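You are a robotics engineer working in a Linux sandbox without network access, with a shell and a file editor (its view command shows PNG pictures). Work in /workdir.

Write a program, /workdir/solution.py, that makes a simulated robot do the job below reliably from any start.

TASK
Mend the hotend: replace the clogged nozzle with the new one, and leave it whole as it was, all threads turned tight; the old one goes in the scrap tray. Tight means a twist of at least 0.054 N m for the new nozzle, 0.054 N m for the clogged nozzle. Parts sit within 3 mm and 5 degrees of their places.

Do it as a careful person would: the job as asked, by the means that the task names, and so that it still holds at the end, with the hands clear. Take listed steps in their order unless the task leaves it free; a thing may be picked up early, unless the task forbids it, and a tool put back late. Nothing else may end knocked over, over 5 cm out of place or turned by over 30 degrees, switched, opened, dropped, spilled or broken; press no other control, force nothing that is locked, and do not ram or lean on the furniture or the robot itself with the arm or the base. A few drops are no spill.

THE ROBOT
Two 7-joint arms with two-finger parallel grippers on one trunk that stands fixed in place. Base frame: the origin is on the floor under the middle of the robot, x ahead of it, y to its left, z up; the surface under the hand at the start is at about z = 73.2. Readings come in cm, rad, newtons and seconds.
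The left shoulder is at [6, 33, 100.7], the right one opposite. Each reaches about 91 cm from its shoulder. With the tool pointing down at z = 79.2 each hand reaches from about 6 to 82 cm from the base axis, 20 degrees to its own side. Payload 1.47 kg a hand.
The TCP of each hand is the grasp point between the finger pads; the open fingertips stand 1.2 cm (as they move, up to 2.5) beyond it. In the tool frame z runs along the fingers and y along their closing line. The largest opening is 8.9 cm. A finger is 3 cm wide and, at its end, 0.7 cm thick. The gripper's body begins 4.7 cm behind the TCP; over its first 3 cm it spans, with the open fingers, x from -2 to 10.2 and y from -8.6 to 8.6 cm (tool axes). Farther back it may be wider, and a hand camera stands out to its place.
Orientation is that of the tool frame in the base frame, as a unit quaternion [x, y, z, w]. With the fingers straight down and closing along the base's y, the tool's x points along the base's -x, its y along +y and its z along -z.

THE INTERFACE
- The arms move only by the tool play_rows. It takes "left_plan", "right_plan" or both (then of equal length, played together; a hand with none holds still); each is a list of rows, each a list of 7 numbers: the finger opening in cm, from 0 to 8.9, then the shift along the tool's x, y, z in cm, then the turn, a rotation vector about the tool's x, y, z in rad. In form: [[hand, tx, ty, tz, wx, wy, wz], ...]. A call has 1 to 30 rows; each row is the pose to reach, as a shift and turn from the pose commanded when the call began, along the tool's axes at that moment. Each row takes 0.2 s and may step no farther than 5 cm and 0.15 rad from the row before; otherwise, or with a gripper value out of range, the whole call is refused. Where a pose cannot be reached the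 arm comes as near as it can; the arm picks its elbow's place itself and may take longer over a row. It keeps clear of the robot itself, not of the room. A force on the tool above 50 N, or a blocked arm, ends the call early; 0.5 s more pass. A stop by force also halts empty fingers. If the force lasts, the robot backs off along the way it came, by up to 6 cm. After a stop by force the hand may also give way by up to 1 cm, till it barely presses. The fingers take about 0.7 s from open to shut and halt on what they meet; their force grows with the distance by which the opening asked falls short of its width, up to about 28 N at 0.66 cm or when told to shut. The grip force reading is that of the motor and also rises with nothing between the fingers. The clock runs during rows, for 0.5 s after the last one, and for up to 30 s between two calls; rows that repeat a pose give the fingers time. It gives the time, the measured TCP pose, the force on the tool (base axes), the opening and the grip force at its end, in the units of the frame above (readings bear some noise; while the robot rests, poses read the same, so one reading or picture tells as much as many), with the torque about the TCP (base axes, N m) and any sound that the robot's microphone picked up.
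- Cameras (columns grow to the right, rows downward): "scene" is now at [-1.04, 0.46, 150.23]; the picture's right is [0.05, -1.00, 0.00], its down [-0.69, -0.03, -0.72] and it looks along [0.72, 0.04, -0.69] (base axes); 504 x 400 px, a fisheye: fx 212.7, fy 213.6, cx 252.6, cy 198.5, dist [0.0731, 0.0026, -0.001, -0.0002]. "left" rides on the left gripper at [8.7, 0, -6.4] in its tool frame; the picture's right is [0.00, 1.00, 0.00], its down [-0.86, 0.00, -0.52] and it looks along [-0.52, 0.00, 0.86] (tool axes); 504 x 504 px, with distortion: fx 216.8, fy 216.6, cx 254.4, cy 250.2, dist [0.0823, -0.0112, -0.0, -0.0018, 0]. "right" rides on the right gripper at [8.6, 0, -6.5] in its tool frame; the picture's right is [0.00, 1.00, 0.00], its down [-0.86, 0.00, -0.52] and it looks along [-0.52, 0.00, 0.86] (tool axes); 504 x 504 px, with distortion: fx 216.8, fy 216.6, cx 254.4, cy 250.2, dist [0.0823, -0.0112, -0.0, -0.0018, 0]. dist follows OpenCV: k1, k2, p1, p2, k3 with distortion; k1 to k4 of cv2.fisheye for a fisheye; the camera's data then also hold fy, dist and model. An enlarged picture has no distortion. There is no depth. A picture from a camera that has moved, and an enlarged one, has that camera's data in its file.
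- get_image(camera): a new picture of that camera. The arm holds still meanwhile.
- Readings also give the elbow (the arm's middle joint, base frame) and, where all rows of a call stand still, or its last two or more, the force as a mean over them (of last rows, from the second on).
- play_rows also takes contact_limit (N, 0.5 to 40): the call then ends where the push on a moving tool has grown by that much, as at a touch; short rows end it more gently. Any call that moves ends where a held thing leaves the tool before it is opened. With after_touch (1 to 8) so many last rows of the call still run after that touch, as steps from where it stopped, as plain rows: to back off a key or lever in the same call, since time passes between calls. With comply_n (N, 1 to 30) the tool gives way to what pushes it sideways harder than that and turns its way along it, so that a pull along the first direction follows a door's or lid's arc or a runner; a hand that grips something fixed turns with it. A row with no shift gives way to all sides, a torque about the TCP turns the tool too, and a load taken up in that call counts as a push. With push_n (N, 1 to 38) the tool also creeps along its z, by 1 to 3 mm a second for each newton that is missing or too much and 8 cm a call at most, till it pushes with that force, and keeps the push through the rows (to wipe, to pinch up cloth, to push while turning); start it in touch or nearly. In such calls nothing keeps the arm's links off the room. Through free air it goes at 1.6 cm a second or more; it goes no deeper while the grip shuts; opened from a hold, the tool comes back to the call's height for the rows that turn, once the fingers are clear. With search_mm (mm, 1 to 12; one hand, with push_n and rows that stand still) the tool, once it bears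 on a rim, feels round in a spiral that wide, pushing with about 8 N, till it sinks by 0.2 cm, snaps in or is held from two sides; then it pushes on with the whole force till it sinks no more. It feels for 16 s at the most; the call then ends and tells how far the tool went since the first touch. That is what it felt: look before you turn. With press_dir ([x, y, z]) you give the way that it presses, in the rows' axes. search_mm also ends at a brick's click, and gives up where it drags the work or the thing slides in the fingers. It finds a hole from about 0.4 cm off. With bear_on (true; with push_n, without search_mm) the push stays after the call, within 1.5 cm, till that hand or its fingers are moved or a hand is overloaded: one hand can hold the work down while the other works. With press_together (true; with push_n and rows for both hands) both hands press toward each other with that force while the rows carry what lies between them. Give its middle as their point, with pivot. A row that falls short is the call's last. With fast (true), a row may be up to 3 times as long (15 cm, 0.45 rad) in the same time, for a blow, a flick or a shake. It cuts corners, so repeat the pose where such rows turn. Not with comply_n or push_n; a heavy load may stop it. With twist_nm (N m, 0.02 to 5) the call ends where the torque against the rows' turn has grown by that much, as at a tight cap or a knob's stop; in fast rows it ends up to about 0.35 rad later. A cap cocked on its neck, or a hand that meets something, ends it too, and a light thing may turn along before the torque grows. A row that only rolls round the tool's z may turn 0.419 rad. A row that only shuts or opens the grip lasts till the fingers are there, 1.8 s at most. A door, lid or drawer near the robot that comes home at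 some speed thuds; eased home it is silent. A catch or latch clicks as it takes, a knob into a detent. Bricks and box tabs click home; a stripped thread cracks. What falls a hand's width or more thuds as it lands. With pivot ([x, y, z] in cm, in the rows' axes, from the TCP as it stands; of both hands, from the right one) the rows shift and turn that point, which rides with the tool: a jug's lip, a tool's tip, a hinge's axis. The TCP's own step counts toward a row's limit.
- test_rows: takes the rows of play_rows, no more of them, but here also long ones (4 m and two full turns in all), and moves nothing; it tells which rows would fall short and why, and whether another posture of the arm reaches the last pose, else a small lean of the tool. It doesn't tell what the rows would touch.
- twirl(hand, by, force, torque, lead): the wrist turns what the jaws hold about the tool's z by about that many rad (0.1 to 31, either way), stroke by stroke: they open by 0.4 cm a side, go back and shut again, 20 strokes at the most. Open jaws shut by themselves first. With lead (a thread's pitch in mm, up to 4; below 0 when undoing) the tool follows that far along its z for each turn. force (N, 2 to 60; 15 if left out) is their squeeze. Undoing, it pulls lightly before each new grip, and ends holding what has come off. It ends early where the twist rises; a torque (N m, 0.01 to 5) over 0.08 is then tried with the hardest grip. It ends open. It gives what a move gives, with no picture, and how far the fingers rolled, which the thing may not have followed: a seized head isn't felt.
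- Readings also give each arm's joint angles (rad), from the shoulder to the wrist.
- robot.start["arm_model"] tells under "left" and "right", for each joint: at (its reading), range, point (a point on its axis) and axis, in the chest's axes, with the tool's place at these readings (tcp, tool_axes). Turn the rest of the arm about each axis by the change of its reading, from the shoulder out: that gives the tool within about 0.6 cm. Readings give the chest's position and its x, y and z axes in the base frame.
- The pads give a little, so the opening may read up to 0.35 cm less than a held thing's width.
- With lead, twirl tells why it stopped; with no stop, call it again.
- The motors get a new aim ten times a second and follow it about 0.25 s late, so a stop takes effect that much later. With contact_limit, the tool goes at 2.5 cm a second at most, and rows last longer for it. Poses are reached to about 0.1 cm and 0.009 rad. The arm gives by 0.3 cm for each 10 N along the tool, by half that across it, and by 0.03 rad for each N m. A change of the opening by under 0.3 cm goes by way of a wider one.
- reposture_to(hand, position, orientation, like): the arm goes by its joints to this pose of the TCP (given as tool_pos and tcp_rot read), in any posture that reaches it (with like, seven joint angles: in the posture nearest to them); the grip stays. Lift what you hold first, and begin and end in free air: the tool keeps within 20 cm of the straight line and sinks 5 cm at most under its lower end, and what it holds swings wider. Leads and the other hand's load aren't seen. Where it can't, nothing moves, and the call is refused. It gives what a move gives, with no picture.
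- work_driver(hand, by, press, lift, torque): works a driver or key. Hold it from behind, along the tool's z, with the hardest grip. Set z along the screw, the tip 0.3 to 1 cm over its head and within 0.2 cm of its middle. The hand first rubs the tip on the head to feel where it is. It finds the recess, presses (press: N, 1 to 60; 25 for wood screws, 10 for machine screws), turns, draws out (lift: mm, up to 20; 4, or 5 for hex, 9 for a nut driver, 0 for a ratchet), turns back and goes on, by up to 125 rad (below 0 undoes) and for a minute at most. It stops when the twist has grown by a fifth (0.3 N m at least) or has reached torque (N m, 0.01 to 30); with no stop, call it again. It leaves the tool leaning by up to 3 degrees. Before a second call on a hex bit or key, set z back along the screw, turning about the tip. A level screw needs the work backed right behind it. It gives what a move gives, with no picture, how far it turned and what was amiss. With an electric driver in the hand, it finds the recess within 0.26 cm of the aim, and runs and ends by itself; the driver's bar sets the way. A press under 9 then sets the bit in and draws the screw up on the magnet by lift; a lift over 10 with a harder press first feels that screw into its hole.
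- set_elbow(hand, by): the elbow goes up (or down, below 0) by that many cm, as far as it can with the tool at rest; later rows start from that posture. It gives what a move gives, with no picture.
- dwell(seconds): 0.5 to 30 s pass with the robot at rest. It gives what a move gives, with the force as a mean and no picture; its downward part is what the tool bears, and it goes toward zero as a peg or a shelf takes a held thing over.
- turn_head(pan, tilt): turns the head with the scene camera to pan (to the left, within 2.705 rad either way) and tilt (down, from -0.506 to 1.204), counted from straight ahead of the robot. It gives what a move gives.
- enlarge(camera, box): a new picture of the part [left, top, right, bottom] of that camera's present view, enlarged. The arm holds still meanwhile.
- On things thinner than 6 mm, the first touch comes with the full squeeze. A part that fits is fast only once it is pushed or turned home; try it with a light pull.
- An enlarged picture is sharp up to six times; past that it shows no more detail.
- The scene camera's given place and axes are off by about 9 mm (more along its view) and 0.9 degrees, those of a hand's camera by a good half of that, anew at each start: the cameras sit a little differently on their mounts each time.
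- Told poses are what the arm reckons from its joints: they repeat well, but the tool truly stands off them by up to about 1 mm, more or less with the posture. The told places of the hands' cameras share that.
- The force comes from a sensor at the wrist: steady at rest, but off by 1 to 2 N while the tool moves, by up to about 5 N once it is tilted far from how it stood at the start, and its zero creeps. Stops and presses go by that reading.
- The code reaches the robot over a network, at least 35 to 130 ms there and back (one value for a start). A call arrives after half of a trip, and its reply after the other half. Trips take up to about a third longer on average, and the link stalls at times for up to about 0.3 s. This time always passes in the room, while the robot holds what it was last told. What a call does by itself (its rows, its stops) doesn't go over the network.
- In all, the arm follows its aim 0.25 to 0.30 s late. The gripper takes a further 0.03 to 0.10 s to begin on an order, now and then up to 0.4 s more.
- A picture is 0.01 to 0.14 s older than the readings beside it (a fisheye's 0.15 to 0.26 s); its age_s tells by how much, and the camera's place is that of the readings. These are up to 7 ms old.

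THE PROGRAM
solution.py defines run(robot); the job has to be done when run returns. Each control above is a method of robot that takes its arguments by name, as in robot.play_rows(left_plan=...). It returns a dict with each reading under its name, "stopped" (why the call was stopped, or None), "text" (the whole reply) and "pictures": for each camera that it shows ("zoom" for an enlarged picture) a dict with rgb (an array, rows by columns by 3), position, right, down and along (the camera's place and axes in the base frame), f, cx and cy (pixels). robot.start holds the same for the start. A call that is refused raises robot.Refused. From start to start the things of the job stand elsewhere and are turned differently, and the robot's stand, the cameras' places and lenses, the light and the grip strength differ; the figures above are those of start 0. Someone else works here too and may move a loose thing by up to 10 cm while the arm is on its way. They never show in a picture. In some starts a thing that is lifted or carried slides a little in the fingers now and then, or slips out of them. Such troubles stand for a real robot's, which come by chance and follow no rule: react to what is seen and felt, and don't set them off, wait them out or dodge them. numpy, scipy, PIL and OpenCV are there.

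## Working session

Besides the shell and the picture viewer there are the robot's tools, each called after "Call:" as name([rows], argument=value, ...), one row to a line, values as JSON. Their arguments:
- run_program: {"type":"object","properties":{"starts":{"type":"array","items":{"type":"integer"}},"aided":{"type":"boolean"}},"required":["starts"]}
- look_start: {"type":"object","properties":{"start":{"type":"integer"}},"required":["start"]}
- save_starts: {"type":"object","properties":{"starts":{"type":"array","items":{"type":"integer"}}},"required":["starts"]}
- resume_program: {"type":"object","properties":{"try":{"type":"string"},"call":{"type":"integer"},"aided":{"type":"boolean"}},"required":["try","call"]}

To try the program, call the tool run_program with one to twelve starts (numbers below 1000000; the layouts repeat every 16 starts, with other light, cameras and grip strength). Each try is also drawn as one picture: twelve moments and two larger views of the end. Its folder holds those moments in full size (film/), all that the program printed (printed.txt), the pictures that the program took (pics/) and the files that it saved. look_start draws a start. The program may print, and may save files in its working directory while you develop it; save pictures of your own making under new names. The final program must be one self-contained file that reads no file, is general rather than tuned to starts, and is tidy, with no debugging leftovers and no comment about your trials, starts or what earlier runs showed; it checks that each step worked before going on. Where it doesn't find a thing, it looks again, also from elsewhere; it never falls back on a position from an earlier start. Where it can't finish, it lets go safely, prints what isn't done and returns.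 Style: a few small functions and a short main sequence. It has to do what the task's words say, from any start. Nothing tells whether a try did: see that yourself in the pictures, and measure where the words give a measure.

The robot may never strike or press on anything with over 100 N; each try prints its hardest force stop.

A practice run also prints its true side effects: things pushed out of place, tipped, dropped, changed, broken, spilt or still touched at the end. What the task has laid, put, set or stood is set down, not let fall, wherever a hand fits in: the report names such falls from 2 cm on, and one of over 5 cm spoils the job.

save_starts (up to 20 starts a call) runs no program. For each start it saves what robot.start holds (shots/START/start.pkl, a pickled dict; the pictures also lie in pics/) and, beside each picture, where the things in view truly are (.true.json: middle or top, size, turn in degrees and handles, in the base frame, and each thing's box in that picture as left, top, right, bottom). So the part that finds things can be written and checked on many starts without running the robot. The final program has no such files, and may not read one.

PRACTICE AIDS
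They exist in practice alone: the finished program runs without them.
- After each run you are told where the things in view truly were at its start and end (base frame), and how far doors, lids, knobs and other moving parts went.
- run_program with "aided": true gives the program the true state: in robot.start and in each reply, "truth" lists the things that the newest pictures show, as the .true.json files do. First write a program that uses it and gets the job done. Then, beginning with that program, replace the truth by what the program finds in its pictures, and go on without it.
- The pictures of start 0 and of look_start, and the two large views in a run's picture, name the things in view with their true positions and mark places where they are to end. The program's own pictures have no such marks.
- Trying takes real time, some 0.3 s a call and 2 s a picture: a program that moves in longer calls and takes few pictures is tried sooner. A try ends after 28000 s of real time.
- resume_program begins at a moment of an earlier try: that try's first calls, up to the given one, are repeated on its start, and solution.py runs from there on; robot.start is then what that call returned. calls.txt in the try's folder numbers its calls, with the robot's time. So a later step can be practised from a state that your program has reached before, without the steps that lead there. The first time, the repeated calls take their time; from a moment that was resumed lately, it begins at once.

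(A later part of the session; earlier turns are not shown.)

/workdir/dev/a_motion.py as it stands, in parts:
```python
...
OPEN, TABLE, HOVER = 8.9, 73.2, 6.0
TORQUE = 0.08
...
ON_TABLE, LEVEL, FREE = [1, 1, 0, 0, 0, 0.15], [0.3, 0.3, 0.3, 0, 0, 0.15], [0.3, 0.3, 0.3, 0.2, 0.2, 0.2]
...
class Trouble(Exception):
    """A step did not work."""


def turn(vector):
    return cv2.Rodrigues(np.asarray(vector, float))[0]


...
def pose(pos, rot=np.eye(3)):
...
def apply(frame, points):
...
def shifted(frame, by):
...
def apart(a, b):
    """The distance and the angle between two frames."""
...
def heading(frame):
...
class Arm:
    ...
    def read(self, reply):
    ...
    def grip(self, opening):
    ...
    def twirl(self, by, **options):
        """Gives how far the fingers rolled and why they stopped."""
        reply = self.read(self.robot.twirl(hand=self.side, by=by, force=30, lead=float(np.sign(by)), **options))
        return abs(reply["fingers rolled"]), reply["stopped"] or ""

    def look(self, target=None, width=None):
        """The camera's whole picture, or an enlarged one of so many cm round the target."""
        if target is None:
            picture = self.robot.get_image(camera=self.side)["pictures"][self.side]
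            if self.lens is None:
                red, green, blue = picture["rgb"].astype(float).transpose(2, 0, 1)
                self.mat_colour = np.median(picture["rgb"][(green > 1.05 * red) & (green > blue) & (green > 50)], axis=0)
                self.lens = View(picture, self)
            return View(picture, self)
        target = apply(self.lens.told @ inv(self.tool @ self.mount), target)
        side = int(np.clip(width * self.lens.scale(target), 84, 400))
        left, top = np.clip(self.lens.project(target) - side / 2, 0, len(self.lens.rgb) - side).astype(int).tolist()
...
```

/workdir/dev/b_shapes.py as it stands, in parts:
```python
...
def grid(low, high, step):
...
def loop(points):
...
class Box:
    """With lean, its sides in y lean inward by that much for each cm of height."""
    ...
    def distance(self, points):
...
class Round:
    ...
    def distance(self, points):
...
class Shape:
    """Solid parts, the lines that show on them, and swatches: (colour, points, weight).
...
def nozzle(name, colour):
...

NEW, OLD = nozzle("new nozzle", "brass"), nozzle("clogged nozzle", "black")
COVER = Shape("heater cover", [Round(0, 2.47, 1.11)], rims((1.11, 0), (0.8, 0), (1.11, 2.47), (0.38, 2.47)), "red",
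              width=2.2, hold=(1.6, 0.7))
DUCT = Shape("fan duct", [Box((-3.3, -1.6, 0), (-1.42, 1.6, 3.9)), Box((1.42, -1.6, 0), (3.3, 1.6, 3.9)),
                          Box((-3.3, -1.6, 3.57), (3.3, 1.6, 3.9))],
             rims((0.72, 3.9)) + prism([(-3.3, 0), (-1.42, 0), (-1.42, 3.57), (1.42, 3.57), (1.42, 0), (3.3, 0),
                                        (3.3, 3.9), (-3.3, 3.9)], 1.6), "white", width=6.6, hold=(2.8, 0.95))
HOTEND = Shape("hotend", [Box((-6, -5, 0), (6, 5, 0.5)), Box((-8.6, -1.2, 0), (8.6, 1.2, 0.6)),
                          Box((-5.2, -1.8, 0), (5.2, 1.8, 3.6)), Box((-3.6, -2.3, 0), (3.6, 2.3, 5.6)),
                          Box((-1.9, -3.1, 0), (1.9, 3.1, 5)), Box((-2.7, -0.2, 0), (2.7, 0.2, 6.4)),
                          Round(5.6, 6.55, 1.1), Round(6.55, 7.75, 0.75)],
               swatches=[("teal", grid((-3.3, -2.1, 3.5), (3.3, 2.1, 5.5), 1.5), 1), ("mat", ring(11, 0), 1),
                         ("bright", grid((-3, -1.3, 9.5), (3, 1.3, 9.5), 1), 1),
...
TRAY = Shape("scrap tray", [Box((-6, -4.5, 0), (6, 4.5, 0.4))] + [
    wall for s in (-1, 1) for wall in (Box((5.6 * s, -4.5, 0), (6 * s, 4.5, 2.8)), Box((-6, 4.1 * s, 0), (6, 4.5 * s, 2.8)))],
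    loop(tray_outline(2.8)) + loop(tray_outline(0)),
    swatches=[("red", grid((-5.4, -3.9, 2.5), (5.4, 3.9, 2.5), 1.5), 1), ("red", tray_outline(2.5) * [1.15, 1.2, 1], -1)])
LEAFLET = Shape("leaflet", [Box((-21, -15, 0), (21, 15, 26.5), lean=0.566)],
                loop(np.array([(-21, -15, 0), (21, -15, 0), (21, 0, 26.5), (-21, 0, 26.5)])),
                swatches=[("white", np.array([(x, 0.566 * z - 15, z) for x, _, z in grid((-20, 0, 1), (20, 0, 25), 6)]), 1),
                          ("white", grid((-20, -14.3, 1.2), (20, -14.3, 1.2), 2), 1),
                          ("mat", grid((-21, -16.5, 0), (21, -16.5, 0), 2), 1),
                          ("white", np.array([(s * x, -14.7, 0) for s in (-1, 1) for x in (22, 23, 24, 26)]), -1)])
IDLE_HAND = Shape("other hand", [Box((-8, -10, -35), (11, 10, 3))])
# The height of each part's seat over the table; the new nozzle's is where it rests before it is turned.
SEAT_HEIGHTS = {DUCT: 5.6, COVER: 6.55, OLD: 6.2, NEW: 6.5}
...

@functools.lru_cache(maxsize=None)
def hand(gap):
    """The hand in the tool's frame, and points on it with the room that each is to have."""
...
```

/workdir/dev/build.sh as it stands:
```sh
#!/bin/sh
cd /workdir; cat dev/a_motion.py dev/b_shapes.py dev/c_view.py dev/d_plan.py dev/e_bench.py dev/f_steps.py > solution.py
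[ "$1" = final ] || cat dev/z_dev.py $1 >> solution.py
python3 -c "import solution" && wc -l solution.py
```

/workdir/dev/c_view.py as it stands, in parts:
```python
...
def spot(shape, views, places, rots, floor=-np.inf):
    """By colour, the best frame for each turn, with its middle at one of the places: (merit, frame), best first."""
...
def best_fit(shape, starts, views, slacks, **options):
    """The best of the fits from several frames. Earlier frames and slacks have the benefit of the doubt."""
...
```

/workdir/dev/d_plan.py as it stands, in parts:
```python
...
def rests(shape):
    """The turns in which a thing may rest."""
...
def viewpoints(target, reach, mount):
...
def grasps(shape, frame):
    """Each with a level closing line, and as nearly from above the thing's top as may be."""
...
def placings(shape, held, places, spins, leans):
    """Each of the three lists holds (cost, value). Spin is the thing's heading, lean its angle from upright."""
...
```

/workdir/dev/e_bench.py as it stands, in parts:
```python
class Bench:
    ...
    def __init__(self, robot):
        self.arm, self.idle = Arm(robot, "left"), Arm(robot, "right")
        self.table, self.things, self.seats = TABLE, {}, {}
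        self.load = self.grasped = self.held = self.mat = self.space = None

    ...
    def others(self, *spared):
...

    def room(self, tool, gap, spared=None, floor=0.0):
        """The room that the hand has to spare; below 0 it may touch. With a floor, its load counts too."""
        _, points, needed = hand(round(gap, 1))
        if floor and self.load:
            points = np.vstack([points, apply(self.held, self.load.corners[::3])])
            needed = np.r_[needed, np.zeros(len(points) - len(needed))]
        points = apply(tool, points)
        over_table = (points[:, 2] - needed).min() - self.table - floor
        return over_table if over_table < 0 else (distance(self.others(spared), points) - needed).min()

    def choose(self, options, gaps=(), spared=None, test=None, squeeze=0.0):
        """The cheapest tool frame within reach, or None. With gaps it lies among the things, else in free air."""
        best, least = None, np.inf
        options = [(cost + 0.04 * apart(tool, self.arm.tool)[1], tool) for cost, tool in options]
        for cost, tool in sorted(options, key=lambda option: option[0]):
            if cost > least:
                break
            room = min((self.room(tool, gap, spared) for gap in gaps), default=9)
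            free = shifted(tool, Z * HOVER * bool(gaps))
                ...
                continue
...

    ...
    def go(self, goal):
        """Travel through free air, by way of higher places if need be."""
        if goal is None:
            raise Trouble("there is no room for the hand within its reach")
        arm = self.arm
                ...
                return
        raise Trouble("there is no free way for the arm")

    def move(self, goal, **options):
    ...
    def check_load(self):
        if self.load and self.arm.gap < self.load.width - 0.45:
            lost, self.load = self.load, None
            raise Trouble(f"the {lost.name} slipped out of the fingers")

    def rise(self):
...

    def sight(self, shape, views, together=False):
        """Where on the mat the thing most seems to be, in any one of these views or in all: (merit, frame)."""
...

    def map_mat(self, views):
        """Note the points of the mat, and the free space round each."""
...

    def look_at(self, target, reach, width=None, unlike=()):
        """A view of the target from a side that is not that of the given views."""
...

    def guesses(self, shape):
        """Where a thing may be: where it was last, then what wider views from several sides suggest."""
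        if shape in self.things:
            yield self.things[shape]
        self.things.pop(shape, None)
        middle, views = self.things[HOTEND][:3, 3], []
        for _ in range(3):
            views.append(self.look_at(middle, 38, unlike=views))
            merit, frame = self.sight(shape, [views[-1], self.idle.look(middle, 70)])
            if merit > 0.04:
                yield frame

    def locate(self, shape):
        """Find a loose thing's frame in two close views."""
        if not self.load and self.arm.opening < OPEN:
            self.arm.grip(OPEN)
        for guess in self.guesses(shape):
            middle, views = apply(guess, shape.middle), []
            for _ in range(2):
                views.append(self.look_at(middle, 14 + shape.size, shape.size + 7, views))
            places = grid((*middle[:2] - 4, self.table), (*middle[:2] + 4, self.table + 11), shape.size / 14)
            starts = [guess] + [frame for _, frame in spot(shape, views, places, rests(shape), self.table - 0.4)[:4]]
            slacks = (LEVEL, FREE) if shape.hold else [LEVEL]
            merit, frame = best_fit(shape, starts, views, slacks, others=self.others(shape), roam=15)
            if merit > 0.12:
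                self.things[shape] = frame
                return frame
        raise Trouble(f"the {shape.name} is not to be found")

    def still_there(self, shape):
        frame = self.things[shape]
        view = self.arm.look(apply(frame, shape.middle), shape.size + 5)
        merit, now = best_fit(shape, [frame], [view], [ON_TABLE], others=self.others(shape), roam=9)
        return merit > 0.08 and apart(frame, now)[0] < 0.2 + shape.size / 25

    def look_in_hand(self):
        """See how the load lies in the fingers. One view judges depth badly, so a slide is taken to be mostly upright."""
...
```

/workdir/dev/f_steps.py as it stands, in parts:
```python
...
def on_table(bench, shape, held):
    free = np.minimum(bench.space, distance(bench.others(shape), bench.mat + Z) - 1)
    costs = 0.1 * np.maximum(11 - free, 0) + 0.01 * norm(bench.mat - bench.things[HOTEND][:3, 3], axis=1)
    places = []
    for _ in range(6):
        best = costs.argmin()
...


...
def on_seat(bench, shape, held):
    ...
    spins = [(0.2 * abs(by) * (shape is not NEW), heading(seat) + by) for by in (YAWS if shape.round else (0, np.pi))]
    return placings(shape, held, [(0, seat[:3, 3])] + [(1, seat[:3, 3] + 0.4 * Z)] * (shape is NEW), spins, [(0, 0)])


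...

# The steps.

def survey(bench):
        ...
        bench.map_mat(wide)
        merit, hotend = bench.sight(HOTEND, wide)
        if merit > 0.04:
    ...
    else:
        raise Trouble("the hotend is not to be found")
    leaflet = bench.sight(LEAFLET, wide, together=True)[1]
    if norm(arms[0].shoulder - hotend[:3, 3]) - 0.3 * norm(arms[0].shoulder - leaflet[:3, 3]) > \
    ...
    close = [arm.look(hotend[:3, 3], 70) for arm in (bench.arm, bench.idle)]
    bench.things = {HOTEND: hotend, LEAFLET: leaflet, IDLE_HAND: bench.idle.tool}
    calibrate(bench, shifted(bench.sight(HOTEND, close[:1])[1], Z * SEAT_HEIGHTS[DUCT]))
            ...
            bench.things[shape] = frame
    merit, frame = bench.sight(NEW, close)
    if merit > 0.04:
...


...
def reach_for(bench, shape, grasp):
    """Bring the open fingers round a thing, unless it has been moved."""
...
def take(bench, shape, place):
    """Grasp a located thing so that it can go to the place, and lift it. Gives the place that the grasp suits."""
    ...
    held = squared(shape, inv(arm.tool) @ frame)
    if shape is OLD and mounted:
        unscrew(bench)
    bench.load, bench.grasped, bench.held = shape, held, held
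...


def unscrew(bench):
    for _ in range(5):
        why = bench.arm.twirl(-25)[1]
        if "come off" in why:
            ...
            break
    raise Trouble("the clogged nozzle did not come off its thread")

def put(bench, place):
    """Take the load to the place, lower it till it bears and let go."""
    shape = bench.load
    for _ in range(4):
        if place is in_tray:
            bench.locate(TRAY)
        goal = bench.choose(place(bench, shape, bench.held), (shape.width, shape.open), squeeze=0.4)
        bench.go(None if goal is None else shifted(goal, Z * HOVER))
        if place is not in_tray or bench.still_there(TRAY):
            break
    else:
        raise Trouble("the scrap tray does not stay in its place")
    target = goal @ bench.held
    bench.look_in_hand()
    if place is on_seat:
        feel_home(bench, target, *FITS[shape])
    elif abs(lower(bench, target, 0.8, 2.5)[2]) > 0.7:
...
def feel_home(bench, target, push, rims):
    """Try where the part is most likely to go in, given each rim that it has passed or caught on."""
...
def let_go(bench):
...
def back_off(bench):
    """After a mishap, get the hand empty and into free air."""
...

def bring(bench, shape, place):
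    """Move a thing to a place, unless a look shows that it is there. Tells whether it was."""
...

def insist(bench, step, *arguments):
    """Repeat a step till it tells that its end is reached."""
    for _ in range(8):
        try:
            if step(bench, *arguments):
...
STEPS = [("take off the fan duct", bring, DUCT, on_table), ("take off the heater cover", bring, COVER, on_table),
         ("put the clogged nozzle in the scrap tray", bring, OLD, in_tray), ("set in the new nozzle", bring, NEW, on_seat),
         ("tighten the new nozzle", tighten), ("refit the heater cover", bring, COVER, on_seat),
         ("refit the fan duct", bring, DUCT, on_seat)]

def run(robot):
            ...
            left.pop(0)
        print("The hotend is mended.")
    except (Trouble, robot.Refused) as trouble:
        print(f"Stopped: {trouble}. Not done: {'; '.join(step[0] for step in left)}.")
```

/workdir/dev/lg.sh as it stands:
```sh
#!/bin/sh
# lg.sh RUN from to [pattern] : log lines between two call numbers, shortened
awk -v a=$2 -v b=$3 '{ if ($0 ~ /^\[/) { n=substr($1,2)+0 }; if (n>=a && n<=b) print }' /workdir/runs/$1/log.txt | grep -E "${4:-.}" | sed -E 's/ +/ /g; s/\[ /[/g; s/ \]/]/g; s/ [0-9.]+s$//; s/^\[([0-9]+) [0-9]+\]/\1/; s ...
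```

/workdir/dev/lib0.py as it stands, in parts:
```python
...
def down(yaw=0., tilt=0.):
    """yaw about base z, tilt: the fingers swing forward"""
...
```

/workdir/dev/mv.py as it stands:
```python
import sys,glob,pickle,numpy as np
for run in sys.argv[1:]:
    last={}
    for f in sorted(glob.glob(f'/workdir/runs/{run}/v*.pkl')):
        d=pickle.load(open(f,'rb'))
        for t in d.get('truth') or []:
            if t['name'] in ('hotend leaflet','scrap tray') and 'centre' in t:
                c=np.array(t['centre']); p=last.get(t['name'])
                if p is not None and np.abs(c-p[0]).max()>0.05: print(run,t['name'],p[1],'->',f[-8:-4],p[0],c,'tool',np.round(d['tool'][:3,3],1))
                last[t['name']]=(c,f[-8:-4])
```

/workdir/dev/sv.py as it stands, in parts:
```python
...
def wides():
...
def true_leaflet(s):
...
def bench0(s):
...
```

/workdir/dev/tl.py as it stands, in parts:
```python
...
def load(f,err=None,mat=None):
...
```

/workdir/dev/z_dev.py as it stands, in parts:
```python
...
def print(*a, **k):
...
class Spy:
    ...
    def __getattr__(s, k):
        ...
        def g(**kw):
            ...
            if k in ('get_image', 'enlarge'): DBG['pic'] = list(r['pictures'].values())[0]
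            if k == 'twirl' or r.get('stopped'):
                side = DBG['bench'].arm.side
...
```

```bash
cd /workdir; python3 - <<'EOF'
def sub(p,*pairs):
    s=open(p).read()
    for a,b in pairs:
        if isinstance(a,tuple): i=s.index(a[0]); j=s.index(a[1],i) if a[1] else len(s); s=s[:i]+b+s[j:]
        else: assert a in s,(p,a); s=s.replace(a,b)
    open(p,'w').write(s)
import inspect
open('dev/sub.py','w').write('''def sub(p,*pairs):
    p='/workdir/dev/'+p; s=open(p).read()
    for a,b in pairs:
        if isinstance(a,tuple): i=s.index(a[0]); j=s.index(a[1],i) if a[1] else len(s); s=s[:i]+b+s[j:]
        else: assert a in s,(p,a); s=s.replace(a,b)
    open(p,'w').write(s)
''')
sub('dev/a_motion.py',
 ('''    """A step did not work."""
''','''    """A step did not work."""


class NoWay(Trouble):
    """The hand cannot get where it is wanted."""
'''),
 ('''round the target."""
        if target is None:''','''round the target."""
        self.read(self.robot.dwell(seconds=0.5))
        if target is None:'''))
sub('dev/b_shapes.py',
 ('''NEW, OLD = nozzle(''','''def leaflet_face(xs, zs):
    return np.array([(x, 0.566 * z - 15, z) for x, z in itertools.product(xs, zs)])


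NEW, OLD = nozzle('''),
 (('LEAFLET = Shape(','IDLE_HAND'),'''LEAFLET = Shape("leaflet", [Box((-21, -15, 0), (21, 15, 26.5), lean=0.566)],
                loop(leaflet_face((-21, 21), (0, 26.5))[[0, 1, 3, 2]]),
                swatches=[("white", leaflet_face(range(-20, 21, 5), range(1, 26, 6)), 1),
                          ("white", leaflet_face(range(-20, 21, 2), [1.2]), 1),
                          ("white", leaflet_face((-20.3, 20.3), range(1, 26, 2)), 1),
                          ("white", leaflet_face((-23, -21.8, 21.8, 23), range(0, 26, 2)), -1),
                          ("mat", grid((-21, -16.2, 0), (21, -16.2, 0), 2), 1)])
'''),
 (("# The height of each part's seat","@functools"),'''SEAT_HEIGHTS = {DUCT: 5.6, COVER: 6.55, OLD: 6.2, NEW: 6.2}
# How far over its seat a nozzle rests on its thread before it is turned in.
THREAD = 0.3
# The push that seats a part, and the rims that it has to pass: (height over its seat, play).
FITS = {DUCT: (14, [(0.6, 0.08)]), COVER: (5, [(2.2, 0.1), (1.1, 0.05)]), NEW: (3, [(1.5, 0.12)])}


'''))
sub('dev/e_bench.py',
 ("self.table, self.things, self.seats = TABLE, {}, {}","self.table, self.things, self.seats, self.fallen = TABLE, {}, {}, set()"),
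 (("    def room(","    def choose("),'''    def room(self, tool, gap, spared=None, floor=0.0):
        """The room that the hand has to spare; below 0 it may touch.

        With a floor, the hand is to be in free air: its load counts too, and the leaflet gets a wide berth.
        """
        _, points, needed = hand(round(gap, 1))
        if floor and self.load:
            points = np.vstack([points, apply(self.held, self.load.corners[::3])])
            needed = np.r_[needed, np.zeros(len(points) - len(needed))]
        points = apply(tool, points)
        over_table = (points[:, 2] - needed).min() - self.table - floor
        if over_table < 0:
            return over_table
        return min((distance([thing], points) - needed).min() - 1.5 * (floor and thing[0] is LEAFLET)
                   for thing in self.others(spared))

'''),
 ('raise Trouble("there is no room for the hand','raise NoWay("there is no room for the hand'),
 ('raise Trouble("there is no free way','raise NoWay("there is no free way'),
 ('''            lost, self.load = self.load, None
''','''            lost, self.load = self.load, None
            self.fallen.add(lost)
'''),
 (("    def sight(","    def map_mat("),'''    def sight(self, shape, views):
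        """Where over the mat the thing most seems to be in all of these views: (merit, frame)."""
        margin, step = (18, 1.5) if shape is LEAFLET else (0, min(0.6, shape.size / 10))
        places = grid(self.mat.min(0) - (margin, margin, 0), self.mat.max(0) + (margin, margin, 0), step)
        places[:, 2] = self.table
        heights = np.arange(0.7, 11, 0.7) if shape.hold and len(views) > 1 else [shape.middle[2]]
        return spot(shape, views, np.vstack([places + Z * height for height in heights]), rests(shape))[0]

    def sight_in_any(self, shape, views):
        return max((self.sight(shape, [view]) for view in views), key=lambda found: found[0])

'''),
 (("    def guesses(","    def still_there("),'''    def guesses(self, shape):
        """Where a thing may be: where it was last, then what wider views from several sides suggest."""
        if shape in self.things:
            yield self.things[shape]
        self.things.pop(shape, None)
        views = []
        for _ in range(3):
            views.append(self.look_at(apply(self.things[HOTEND], Z * 10), 22, unlike=views))
            for group in [[view, views[-1]] for view in views[:-1]] + [views[-1:]]:
                merit, frame = self.sight(shape, group)
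                if merit > 0.04:
                    yield frame

    def locate(self, shape):
        """Find a loose thing's frame in two close views."""
        if not self.load and self.arm.opening < OPEN:
            self.arm.grip(OPEN)
        for guess in self.guesses(shape):
            middle, views = apply(guess, shape.middle), []
            try:
                for _ in range(2):
                    views.append(self.look_at(middle, 14 + shape.size, shape.size + 7, views))
            except NoWay:
                continue
            places = grid((*middle[:2] - 4, self.table), (*middle[:2] + 4, self.table + 11), shape.size / 14)
            starts = [guess] + [frame for _, frame in spot(shape, views, places, rests(shape), self.table - 0.4)[:4]]
            slacks = (LEVEL, FREE) if shape.hold else [LEVEL]
            merit, frame = best_fit(shape, starts, views, slacks, others=self.others(shape), roam=15)
            if merit > 0.12:
                self.things[shape] = frame
                return frame
        raise Trouble(f"the {shape.name} is not to be found")

'''))
sub('dev/f_steps.py',
 ("    costs = 0.1 * np.maximum(11 - free, 0) + 0.01 * norm(bench.mat - bench.things[HOTEND][:3, 3], axis=1)\n",
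  "    costs = 0.1 * np.maximum(11 - free, 0) + 0.01 * norm(bench.mat - bench.things[HOTEND][:3, 3], axis=1)\n    costs += 0.04 * np.maximum(22 - distance([(LEAFLET, bench.things[LEAFLET])], bench.mat), 0)\n"),
 (("    return placings(shape, held, [(0, seat[:3, 3])]","# The steps"),'''    heights = (THREAD, THREAD + 0.4) if shape is NEW else [0]
    return placings(shape, held, [(2 * height, apply(seat, Z * height)) for height in heights], spins, [(0, 0)])


def is_seated(bench, shape, frame, within=0.25):
    *aside, height = frame[:3, 3] - bench.seats[shape][:3, 3]
    return norm(aside) < within and -within < height < within + THREAD * (shape is NEW) and frame[2, 2] > np.cos(0.07)


'''),
 ("bench.sight(HOTEND, wide)","bench.sight_in_any(HOTEND, wide)"),
 ("bench.sight(LEAFLET, wide, together=True)","bench.sight(LEAFLET, wide)"),
 ("bench.sight(NEW, close)","bench.sight_in_any(NEW, close)"),
 ("    if shape is OLD and mounted:\n        unscrew(bench)","    if shape in (OLD, NEW) and mounted:\n        unscrew(bench, shape)"),
 ("def unscrew(bench):","def unscrew(bench, shape):"),
 ('raise Trouble("the clogged nozzle did not come off its thread")','raise Trouble(f"the {shape.name} did not come off its thread")'),
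 (("    for _ in range(4):\n        if place is in_tray:","    bench.look_in_hand()\n    if place is on_seat"),'''    for _ in range(4):
        goal = bench.choose(place(bench, shape, bench.held), (shape.width, shape.open), squeeze=0.4)
        bench.go(None if goal is None else shifted(goal, Z * HOVER))
        if place is not in_tray or bench.still_there(TRAY):
            break
        bench.locate(TRAY)
    else:
        raise Trouble("the scrap tray does not stay in its place")
    target = goal @ bench.held
'''),
 ("        feel_home(bench, target, *FITS[shape])","        feel_home(bench, pose(bench.seats[shape][:3, 3], target[:3, :3]), *FITS[shape])"),
 (("def bring(","def insist("),'''def is_at(bench, shape, place):
    frame = bench.locate(shape)
    middle = apply(frame, shape.middle)
    if place is on_table:
        return distance([(HOTEND, bench.things[HOTEND])], middle[None])[0] > shape.size / 2 + 1
    if place is in_tray:
        return np.all(abs(apply(inv(bench.things[TRAY]), middle)) < (5.5, 4, 2.8))
    return is_seated(bench, shape, frame)


def bring(bench, shape, place):
    """Move a thing to a place, unless a look shows that it has been set down there. Tells whether it had."""
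    if place is in_tray:
        bench.locate(TRAY)
    if is_at(bench, shape, place) and shape not in bench.fallen:
        return True
    bench.fallen.discard(shape)
    put(bench, take(bench, shape, place))
    return False


def screw_in(bench):
    """Set the new nozzle on its thread and turn it till the twist rises. Tells whether it is then right down."""
    if not bring(bench, NEW, on_seat):
        return False
    upright = [option for option in grasps(NEW, pose(bench.things[NEW][:3, 3])) if option[0] < 0.01]
    reach_for(bench, NEW, bench.choose(upright, (NEW.width, NEW.open), NEW, squeeze=0.25))
    for _ in range(4):
        why = bench.arm.twirl(30, torque=TORQUE)
        if why:
            break
    if "torque asked for" not in why:
        raise Trouble("the new nozzle does not get tight")
    back_off(bench)
    if apart(bench.locate(NEW), bench.seats[NEW])[0] < 0.6 * THREAD:
        return True
    put(bench, take(bench, NEW, on_seat))
    return False


'''),
 ('why = bench.arm.twirl(-25)[1]','why = bench.arm.twirl(-25)'),
 ('''("set in the new nozzle", bring, NEW, on_seat),
         ("tighten the new nozzle", tighten), ("refit the heater cover", bring, COVER, on_seat),
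         ("refit the fan duct", bring, DUCT, on_seat)]''','''("screw in the new nozzle", screw_in),
         ("refit the heater cover", bring, COVER, on_seat), ("refit the fan duct", bring, DUCT, on_seat)]'''),
 ("for _ in range(8):\n        try:","for _ in range(10):\n        try:"),
 ('''        print("The hotend is mended.")
    except (Trouble, robot.Refused) as trouble:
        print(f"Stopped: {trouble}. Not done: {'; '.join(step[0] for step in left)}.")
''','''        print("The hotend is mended.")
    except (Trouble, robot.Refused) as trouble:
        print(f"Stopped: {trouble}. Not done: {'; '.join(step[0] for step in left)}.")
    if bench.seats:
        with contextlib.suppress(Trouble, robot.Refused):
            withdraw(bench)
'''),
 ("def insist(",'''def withdraw(bench):
    """Set down whatever is still held right below, and take the hand well clear of the hotend."""
    if bench.load:
        bench.move(shifted(bench.arm.tool, Z * (bench.table - bench.arm.tool[2, 3])), step=0.5, contact_limit=3)
        let_go(bench)
    bench.go(bench.choose(viewpoints(apply(bench.seats[DUCT], Z * 8), 24, bench.arm.mount)))


def insist('''))
sub('dev/a_motion.py',
 (('        """Gives how far the fingers rolled','    def look('),'''        """Gives why the turning stopped, if it did."""
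        reply = self.robot.twirl(hand=self.side, by=by, force=30, lead=float(np.sign(by)), **options)
        return self.read(reply)["stopped"] or ""

'''))
sub('dev/z_dev.py',("if k == 'twirl' or r.get('stopped'):","if k == 'twirl' or r.get('stopped') or r.get('sound'):"))
EOF
dev/build.sh; cat > /tmp/t.py <<'EOF'
exec(open('dev/sv.py').read())
E=[]
for s,W in wides():
    b=bench0(s); b.map_mat(W); T=true_leaflet(s)
    m,F=b.sight(LEAFLET,W); e=lambda F: np.r_[(inv(T)@F)[:2,3],np.degrees(heading(inv(T)@F))]; v=W[s%16 in (2,3)]
    m2,F2=spot(LEAFLET,[v],apply(F,LEAFLET.middle+grid((-11,-3,0),(11,3,0),.4)),np.array([F[:3,:3]@turn(Z*a) for a in np.radians(np.arange(-10,11,1))]))[0]
    E.append(np.r_[m,e(F),m2,e(F2),s])
E=np.array(E); print(E[:,[0,4]].min(0),np.abs(E).max(0),E[np.abs(E).argmax(0),-1])
EOF
python3 /tmp/t.py
```

```text
1090 solution.py
[0.121 0.313] [  0.601   9.802   1.34    6.      0.704   1.652   1.284   2.    109.   ] [ 11.   2.   7.   3.   2. 104. 104.  15. 109.]
```

```bash
cd /workdir; python3 - <<'EOF'
exec(open('dev/sub.py').read())
sub('f_steps.py',("grasps(NEW, pose(bench.things[NEW][:3, 3]))","grasps(NEW, shifted(bench.seats[NEW], Z * THREAD))"),
("    if apart(bench.locate(NEW), bench.seats[NEW])[0] < 0.6 * THREAD:","    if bench.locate(NEW)[2, 3] - bench.seats[NEW][2, 3] < 0.75 * THREAD:"))
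EOF
dev/build.sh
```

```text
1090 solution.py
```

Call:
run_program(starts=[10,101,102,104,110,111], aided=true)

```text
start 10: the program ran to its end; ended at 23 s after 18 calls; force stops 0; side effects: none; picture: runs/023_start10/film.png
truly, at the start (base frame, cm): new nozzle middle [32.5, 0.6, 73.9], turned 82.0 degrees; heater cover middle [59.0, 2.5, 81.0], turned -180.0 degrees; fan duct middle [59.0, 2.5, 80.8], turned -180.0 degrees; clogged nozzle middle [59.0, 2.5, 81.2], turned 180.0 degrees; scrap top [81.3, 4.1, 73.6], turned 176.0 degrees; hotend leaflet middle [71.3, -18.7, 86.5], turned 173.0 degrees
truly, at the end (base frame, cm): new nozzle middle [32.5, 0.6, 73.9], turned 82.0 degrees; heater cover middle [59.0, 2.5, 81.0], turned -180.0 degrees; fan duct middle [59.0, 2.5, 80.8], turned -180.0 degrees; clogged nozzle middle [59.0, 2.5, 81.2], turned 180.0 degrees; scrap top [81.3, 4.1, 73.6], turned 176.0 degrees; hotend leaflet middle [71.3, -18.7, 86.5], turned 173.0 degrees; scrap tray middle [81.3, 4.1, 74.6], turned 176.0 degrees; terminal plug middle [98.2, 1.7, 75.0], turned 180.0 degrees; flat fuse middle [101.0, 6.7, 75.0], turned -90.0 degrees
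Stopped: the hotend is out of reach. Not done: take off the fan duct; take off the heater cover; put the clogged nozzle in the scrap tray; screw in the new nozzle; refit the heater cover; refit the fan duct.

start 101: the program ran to its end; ended at 175 s after 105 calls; force stops 0; side effects: none; picture: runs/023_start101/film.png
truly, at the start (base frame, cm): new nozzle middle [46.5, -8.6, 74.9], turned 13.0 degrees; heater cover middle [59.0, 2.5, 81.0], turned -180.0 degrees; fan duct middle [59.0, 2.5, 80.8], turned -180.0 degrees; clogged nozzle middle [59.0, 2.5, 81.2], turned 180.0 degrees; scrap top [75.3, 0.1, 73.6], turned -162.0 degrees; hotend leaflet middle [57.5, -26.2, 86.5], turned 170.0 degrees
truly, at the end (base frame, cm): new nozzle middle [46.5, -8.6, 74.9], turned 13.0 degrees; heater cover middle [59.0, 2.5, 81.0], turned -180.0 degrees; fan duct middle [42.0, 13.9, 74.8], turned -150.0 degrees; clogged nozzle middle [59.0, 2.5, 81.2], turned 180.0 degrees; scrap top [75.3, 0.1, 73.6], turned -162.0 degrees; scrap tray middle [75.3, 0.1, 74.6], turned -162.0 degrees; hotend leaflet middle [57.5, -26.2, 86.5], turned 170.0 degrees
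Trying again: the fan duct slipped out of the fingers.
Trying again: the fan duct does not come to rest where it should.
Stopped: it would not work. Not done: take off the fan duct; take off the heater cover; put the clogged nozzle in the scrap tray; screw in the new nozzle; refit the heater cover; refit the fan duct.

start 102: the program ran to its end; ended at 563 s after 246 calls; force stops 0; side effects: none; picture: runs/023_start102/film.png
truly, at the start (base frame, cm): new nozzle middle [47.6, 0.3, 74.9], turned 148.0 degrees; heater cover middle [59.0, 2.5, 81.0], turned -180.0 degrees; fan duct middle [59.0, 2.5, 80.8], turned -180.0 degrees; clogged nozzle middle [59.0, 2.5, 81.2], turned -180.0 degrees; scrap top [66.1, 12.2, 73.6], turned 158.0 degrees; hotend leaflet middle [72.4, -19.6, 86.5], turned -176.0 degrees; scrap tray middle [66.1, 12.2, 74.6], turned 158.0 degrees
truly, at the end (base frame, cm): new nozzle middle [59.0, 2.5, 81.2], turned 156.0 degrees; heater cover middle [59.0, 2.5, 81.0], turned -179.0 degrees; fan duct middle [59.0, 2.5, 80.8], turned 180.0 degrees; clogged nozzle middle [67.3, 12.8, 75.3], turned -86.0 degrees; scrap top [66.1, 12.2, 73.6], turned 158.0 degrees; scrap tray middle [66.1, 12.2, 74.6], turned 158.0 degrees; hotend leaflet middle [72.4, -19.6, 86.5], turned -176.0 degrees
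The hotend is mended.

start 104: the program ran to its end; ended at 23 s after 18 calls; force stops 0; side effects: none; picture: runs/023_start104/film.png
truly, at the start (base frame, cm): new nozzle middle [49.2, 5.1, 74.9], turned -44.0 degrees; heater cover middle [59.0, -2.5, 81.0], turned -180.0 degrees; fan duct middle [59.0, -2.5, 80.8], turned -180.0 degrees; scrap top [79.1, 1.9, 73.6], turned 145.0 degrees; hotend leaflet middle [65.9, -23.4, 86.5], turned 176.0 degrees
truly, at the end (base frame, cm): new nozzle middle [49.2, 5.1, 74.9], turned -44.0 degrees; heater cover middle [59.0, -2.5, 81.0], turned -180.0 degrees; fan duct middle [59.0, -2.5, 80.8], turned -180.0 degrees; clogged nozzle middle [59.0, -2.5, 81.2], turned -180.0 degrees; scrap top [79.1, 1.9, 73.6], turned 145.0 degrees; hotend leaflet middle [65.9, -23.4, 86.5], turned 176.0 degrees; scrap tray middle [79.1, 1.9, 74.6], turned 145.0 degrees; terminal plug middle [98.2, -3.3, 75.0], turned -180.0 degrees
Stopped: the hotend is out of reach. Not done: take off the fan duct; take off the heater cover; put the clogged nozzle in the scrap tray; screw in the new nozzle; refit the heater cover; refit the fan duct.

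start 110: the program ran to its end; ended at 566 s after 246 calls; force stops 0; side effects: none; picture: runs/023_start110/film.png
truly, at the start (base frame, cm): new nozzle middle [47.7, 10.6, 74.9], turned 149.0 degrees; heater cover middle [59.0, 2.5, 81.0], turned -180.0 degrees; fan duct middle [59.0, 2.5, 80.8], turned -180.0 degrees; clogged nozzle middle [59.0, 2.5, 81.2], turned 180.0 degrees; scrap top [81.2, 2.0, 73.6], turned -148.0 degrees; hotend leaflet middle [56.0, -24.5, 86.5], turned -169.0 degrees
truly, at the end (base frame, cm): new nozzle middle [59.0, 2.5, 81.2], turned 151.0 degrees; heater cover middle [59.0, 2.5, 81.0], turned -179.0 degrees; fan duct middle [59.0, 2.5, 80.8], turned 180.0 degrees; clogged nozzle middle [79.8, 2.2, 74.3], turned 32.0 degrees; scrap top [81.2, 1.9, 73.6], turned -148.0 degrees; hotend leaflet middle [56.0, -24.5, 86.5], turned -169.0 degrees; scrap tray middle [81.2, 1.9, 74.6], turned -148.0 degrees
The hotend is mended.

start 111: the program ran to its end; ended at 571 s after 249 calls; force stops 0; side effects: none; picture: runs/023_start111/film.png
truly, at the start (base frame, cm): new nozzle middle [46.6, -8.7, 74.9], turned 159.0 degrees; heater cover middle [59.0, 2.5, 81.0], turned -180.0 degrees; fan duct middle [59.0, 2.5, 80.8], turned -180.0 degrees; clogged nozzle middle [59.0, 2.5, 81.2], turned 180.0 degrees; scrap top [73.9, 6.8, 73.6], turned -171.0 degrees; hotend leaflet middle [64.6, -25.8, 86.5], turned 165.0 degrees
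truly, at the end (base frame, cm): new nozzle middle [59.0, 2.5, 81.2], turned 159.0 degrees; heater cover middle [59.0, 2.5, 81.0], turned 176.0 degrees; fan duct middle [59.0, 2.5, 80.8], turned -180.0 degrees; clogged nozzle middle [73.0, 7.6, 75.3], turned -155.0 degrees; scrap top [73.9, 6.8, 73.6], turned -171.0 degrees; scrap tray middle [73.9, 6.8, 74.6], turned -171.0 degrees; hotend leaflet middle [64.6, -25.8, 86.5], turned 165.0 degrees; terminal plug middle [98.2, 1.7, 75.0], turned 180.0 degrees
The hotend is mended.
```

```bash
cd /workdir; dev/lg.sh 023_start10 0 30 | head -3;  dev/lg.sh 023_start104 0 30 | head -3; dev/lg.sh 023_start101 30 110 | cut -c1-190; for r in 102 110 111; do dev/lg.sh 023_start$r 150 200 'fit NEW v .*,' | tail -2| cut -c1-70; done
```

```text
8 sight hotend [1] 0.17 [58.4 1.66 73.2] 0
8 sight hotend [2] 0.16 [59. 2.26 73.2] 0
8 sight leaflet [1, 2] 0.25 [69.39 -24.2 73.2] 174
8 sight hotend [1] 0.16 [57.9 -2.29 73.2] 0
8 sight hotend [2] 0.17 [57.9 -3.48 73.2] 6
8 sight leaflet [1, 2] 0.26 [63.72 -29.39 73.2] 174
31 fit DUCT 0.76 [58.99 2.51 78.87] 0.9
31 fit leaflet 0.69 [56.36 -31.69 73.2] 171.3
31 sight nozzle holder [3] 0.68 [40.33 0.86 73.27] 0
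31 fit nozzle holder 1.00 [40.24 1.4 73.27] 0.8
31 sight scrap tray [3] 0.99 [75.5 0.86 73.27] 18
31 fit scrap tray 0.73 [75.35 0.69 73.27] 18.9
31 sight NEW [3] 0.61 [46.76 -8.5 73.27] 0
31 sight NEW [4] 0.07 [47.46 -8.5 73.27] 0
31 ===== bring DUCT on_table
37 fit DUCT v [11, 12] merit 0.44 at [58.99 2.55 78.92]  hd 1 shift [0. 0.04 0.05] err [-0.01 0.05 0.07] 0
37 reach DUCT [58.99 2.55 82.7] yaw -89 tilt 0 room 2.16
41 fit DUCT v [13] merit 0.48 at [59.02 2.52 78.92]  hd 1 shift [0.03 -0.04 0.] err [0.02 0.02 0.07] 0
48 hand DUCT v [14] merit 0.44 at [42.04 13.97 79.17]  hd -0 shift [0.01 -0.04 -0.1] slid [-0.04 0.01 0.1] err [0.04 -0.03 0.02] 0
48 held [-0. 0.01 1.08] pitch 0.1 err [0.04 0.01 0.05] 0
49 play_rows 4.5 stopped: stopped in row 8 (left hand): the held thing left the tool; the commanded pose is now the measured one z 80.42 F [0.1, 0.0, -0.3] gap 0.0
!! Trying again: the DUCT slipped out of the fingers.
54 sight DUCT [15] 0.52 [54.04 4.45 77.17] -120
60 fit DUCT v [16, 17] merit 0.11 at [56.61 5.9 77.64] axis [0. 0. -1.] hd 175 shift [2.57 1.45 0.47] err [17.01 -4.9 0.89] 90
63 sight DUCT [15, 18] 0.30 [68.35 -18.88 74.12] -15
69 fit DUCT v [19, 20] merit 0.12 at [68.16 -20.08 73.19]  hd -13 shift [-0.19 -1.19 -0.93] err [28.56 -30.88 0.34] 90
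69 sight DUCT [18] 0.53 [54.04 3.85 77.17] -120
75 fit DUCT v [21, 22] merit 0.07 at [54.32 4.08 77.11] axis [0.05 0.04 -1.] hd -119 shift [0.37 0.3 -0.06] err [14.81 -6.65 0.36] 90
78 sight DUCT [15, 23] 0.56 [38.16 12.72 74.67] 30
84 fit DUCT v [24, 25] merit 0.21 at [38.86 12.68 74.94] axis [0.38 -0.93 0.04] hd 22 shift [0.46 -0.16 0.35] err [-0.01 0.07 0.22] 90
84 reach DUCT [39.97 9.95 76.1] yaw -68 tilt -30 room 2.22
88 fit DUCT v [26] merit 0.41 at [39.06 12.59 74.94] axis [0.34 -0.94 0.04] hd 20 shift [0.14 -0.11 0.] err [0.13 -0.04 0.22] 90
95 hand DUCT v [27] merit 0.16 at [41.08 15.66 80.9] axis [0.5 -0.87 0.] hd 30 shift [0.05 -0.04 -0.01] slid [-0.06 0.03 -0.03] err [0.05 -0.03 2.11] 92
95 held [-0.47 0.03 0.96] pitch 57.4 err [0.04 -0.02 2.18] 92
96 play_rows 4.5 stopped: stopped in row 10 (left hand): the force on the tool changed by as much as was asked; the commanded pose now lies on the row's line, as far along as t z 78.18 F [0.
96 lower DUCT aim [41.03 15.69] got [-0.03 0. 2.24] F [0.3, 0.4, 0.1]
!! Trying again: the DUCT does not come to rest where it should.
100 hand DUCT v [28] merit 0.15 at [41.06 15.73 80.82] axis [0.5 -0.87 0.] hd 30 shift [-0.01 0.02 -0.07] slid [-0.02 0.03 -0.] err [0.03 0.04 2.12] 92
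100 held [-0.47 0.03 1.02] pitch 57.4 err [0.03 0.05 2.15] 92
101 play_rows 4.5 stopped: stopped in row 10 (left hand): the force on the tool changed by as much as was asked; the commanded pose now lies on the row's line, as far along as t z 78.15 F [0
101 lower DUCT aim [41.03 15.69] got [-0.03 0.01 2.17] F [0.3, 0.1, 0.0]
!! Stopped: it would not work. Not done: take off the DUCT; take off the COV; put the OLD in the scrap tray; screw in the NEW; refit the heater cover; refit the fan duct.
102 let go DUCT [41. 15.7 77.03] yaw -60 tilt -32
105 end
```

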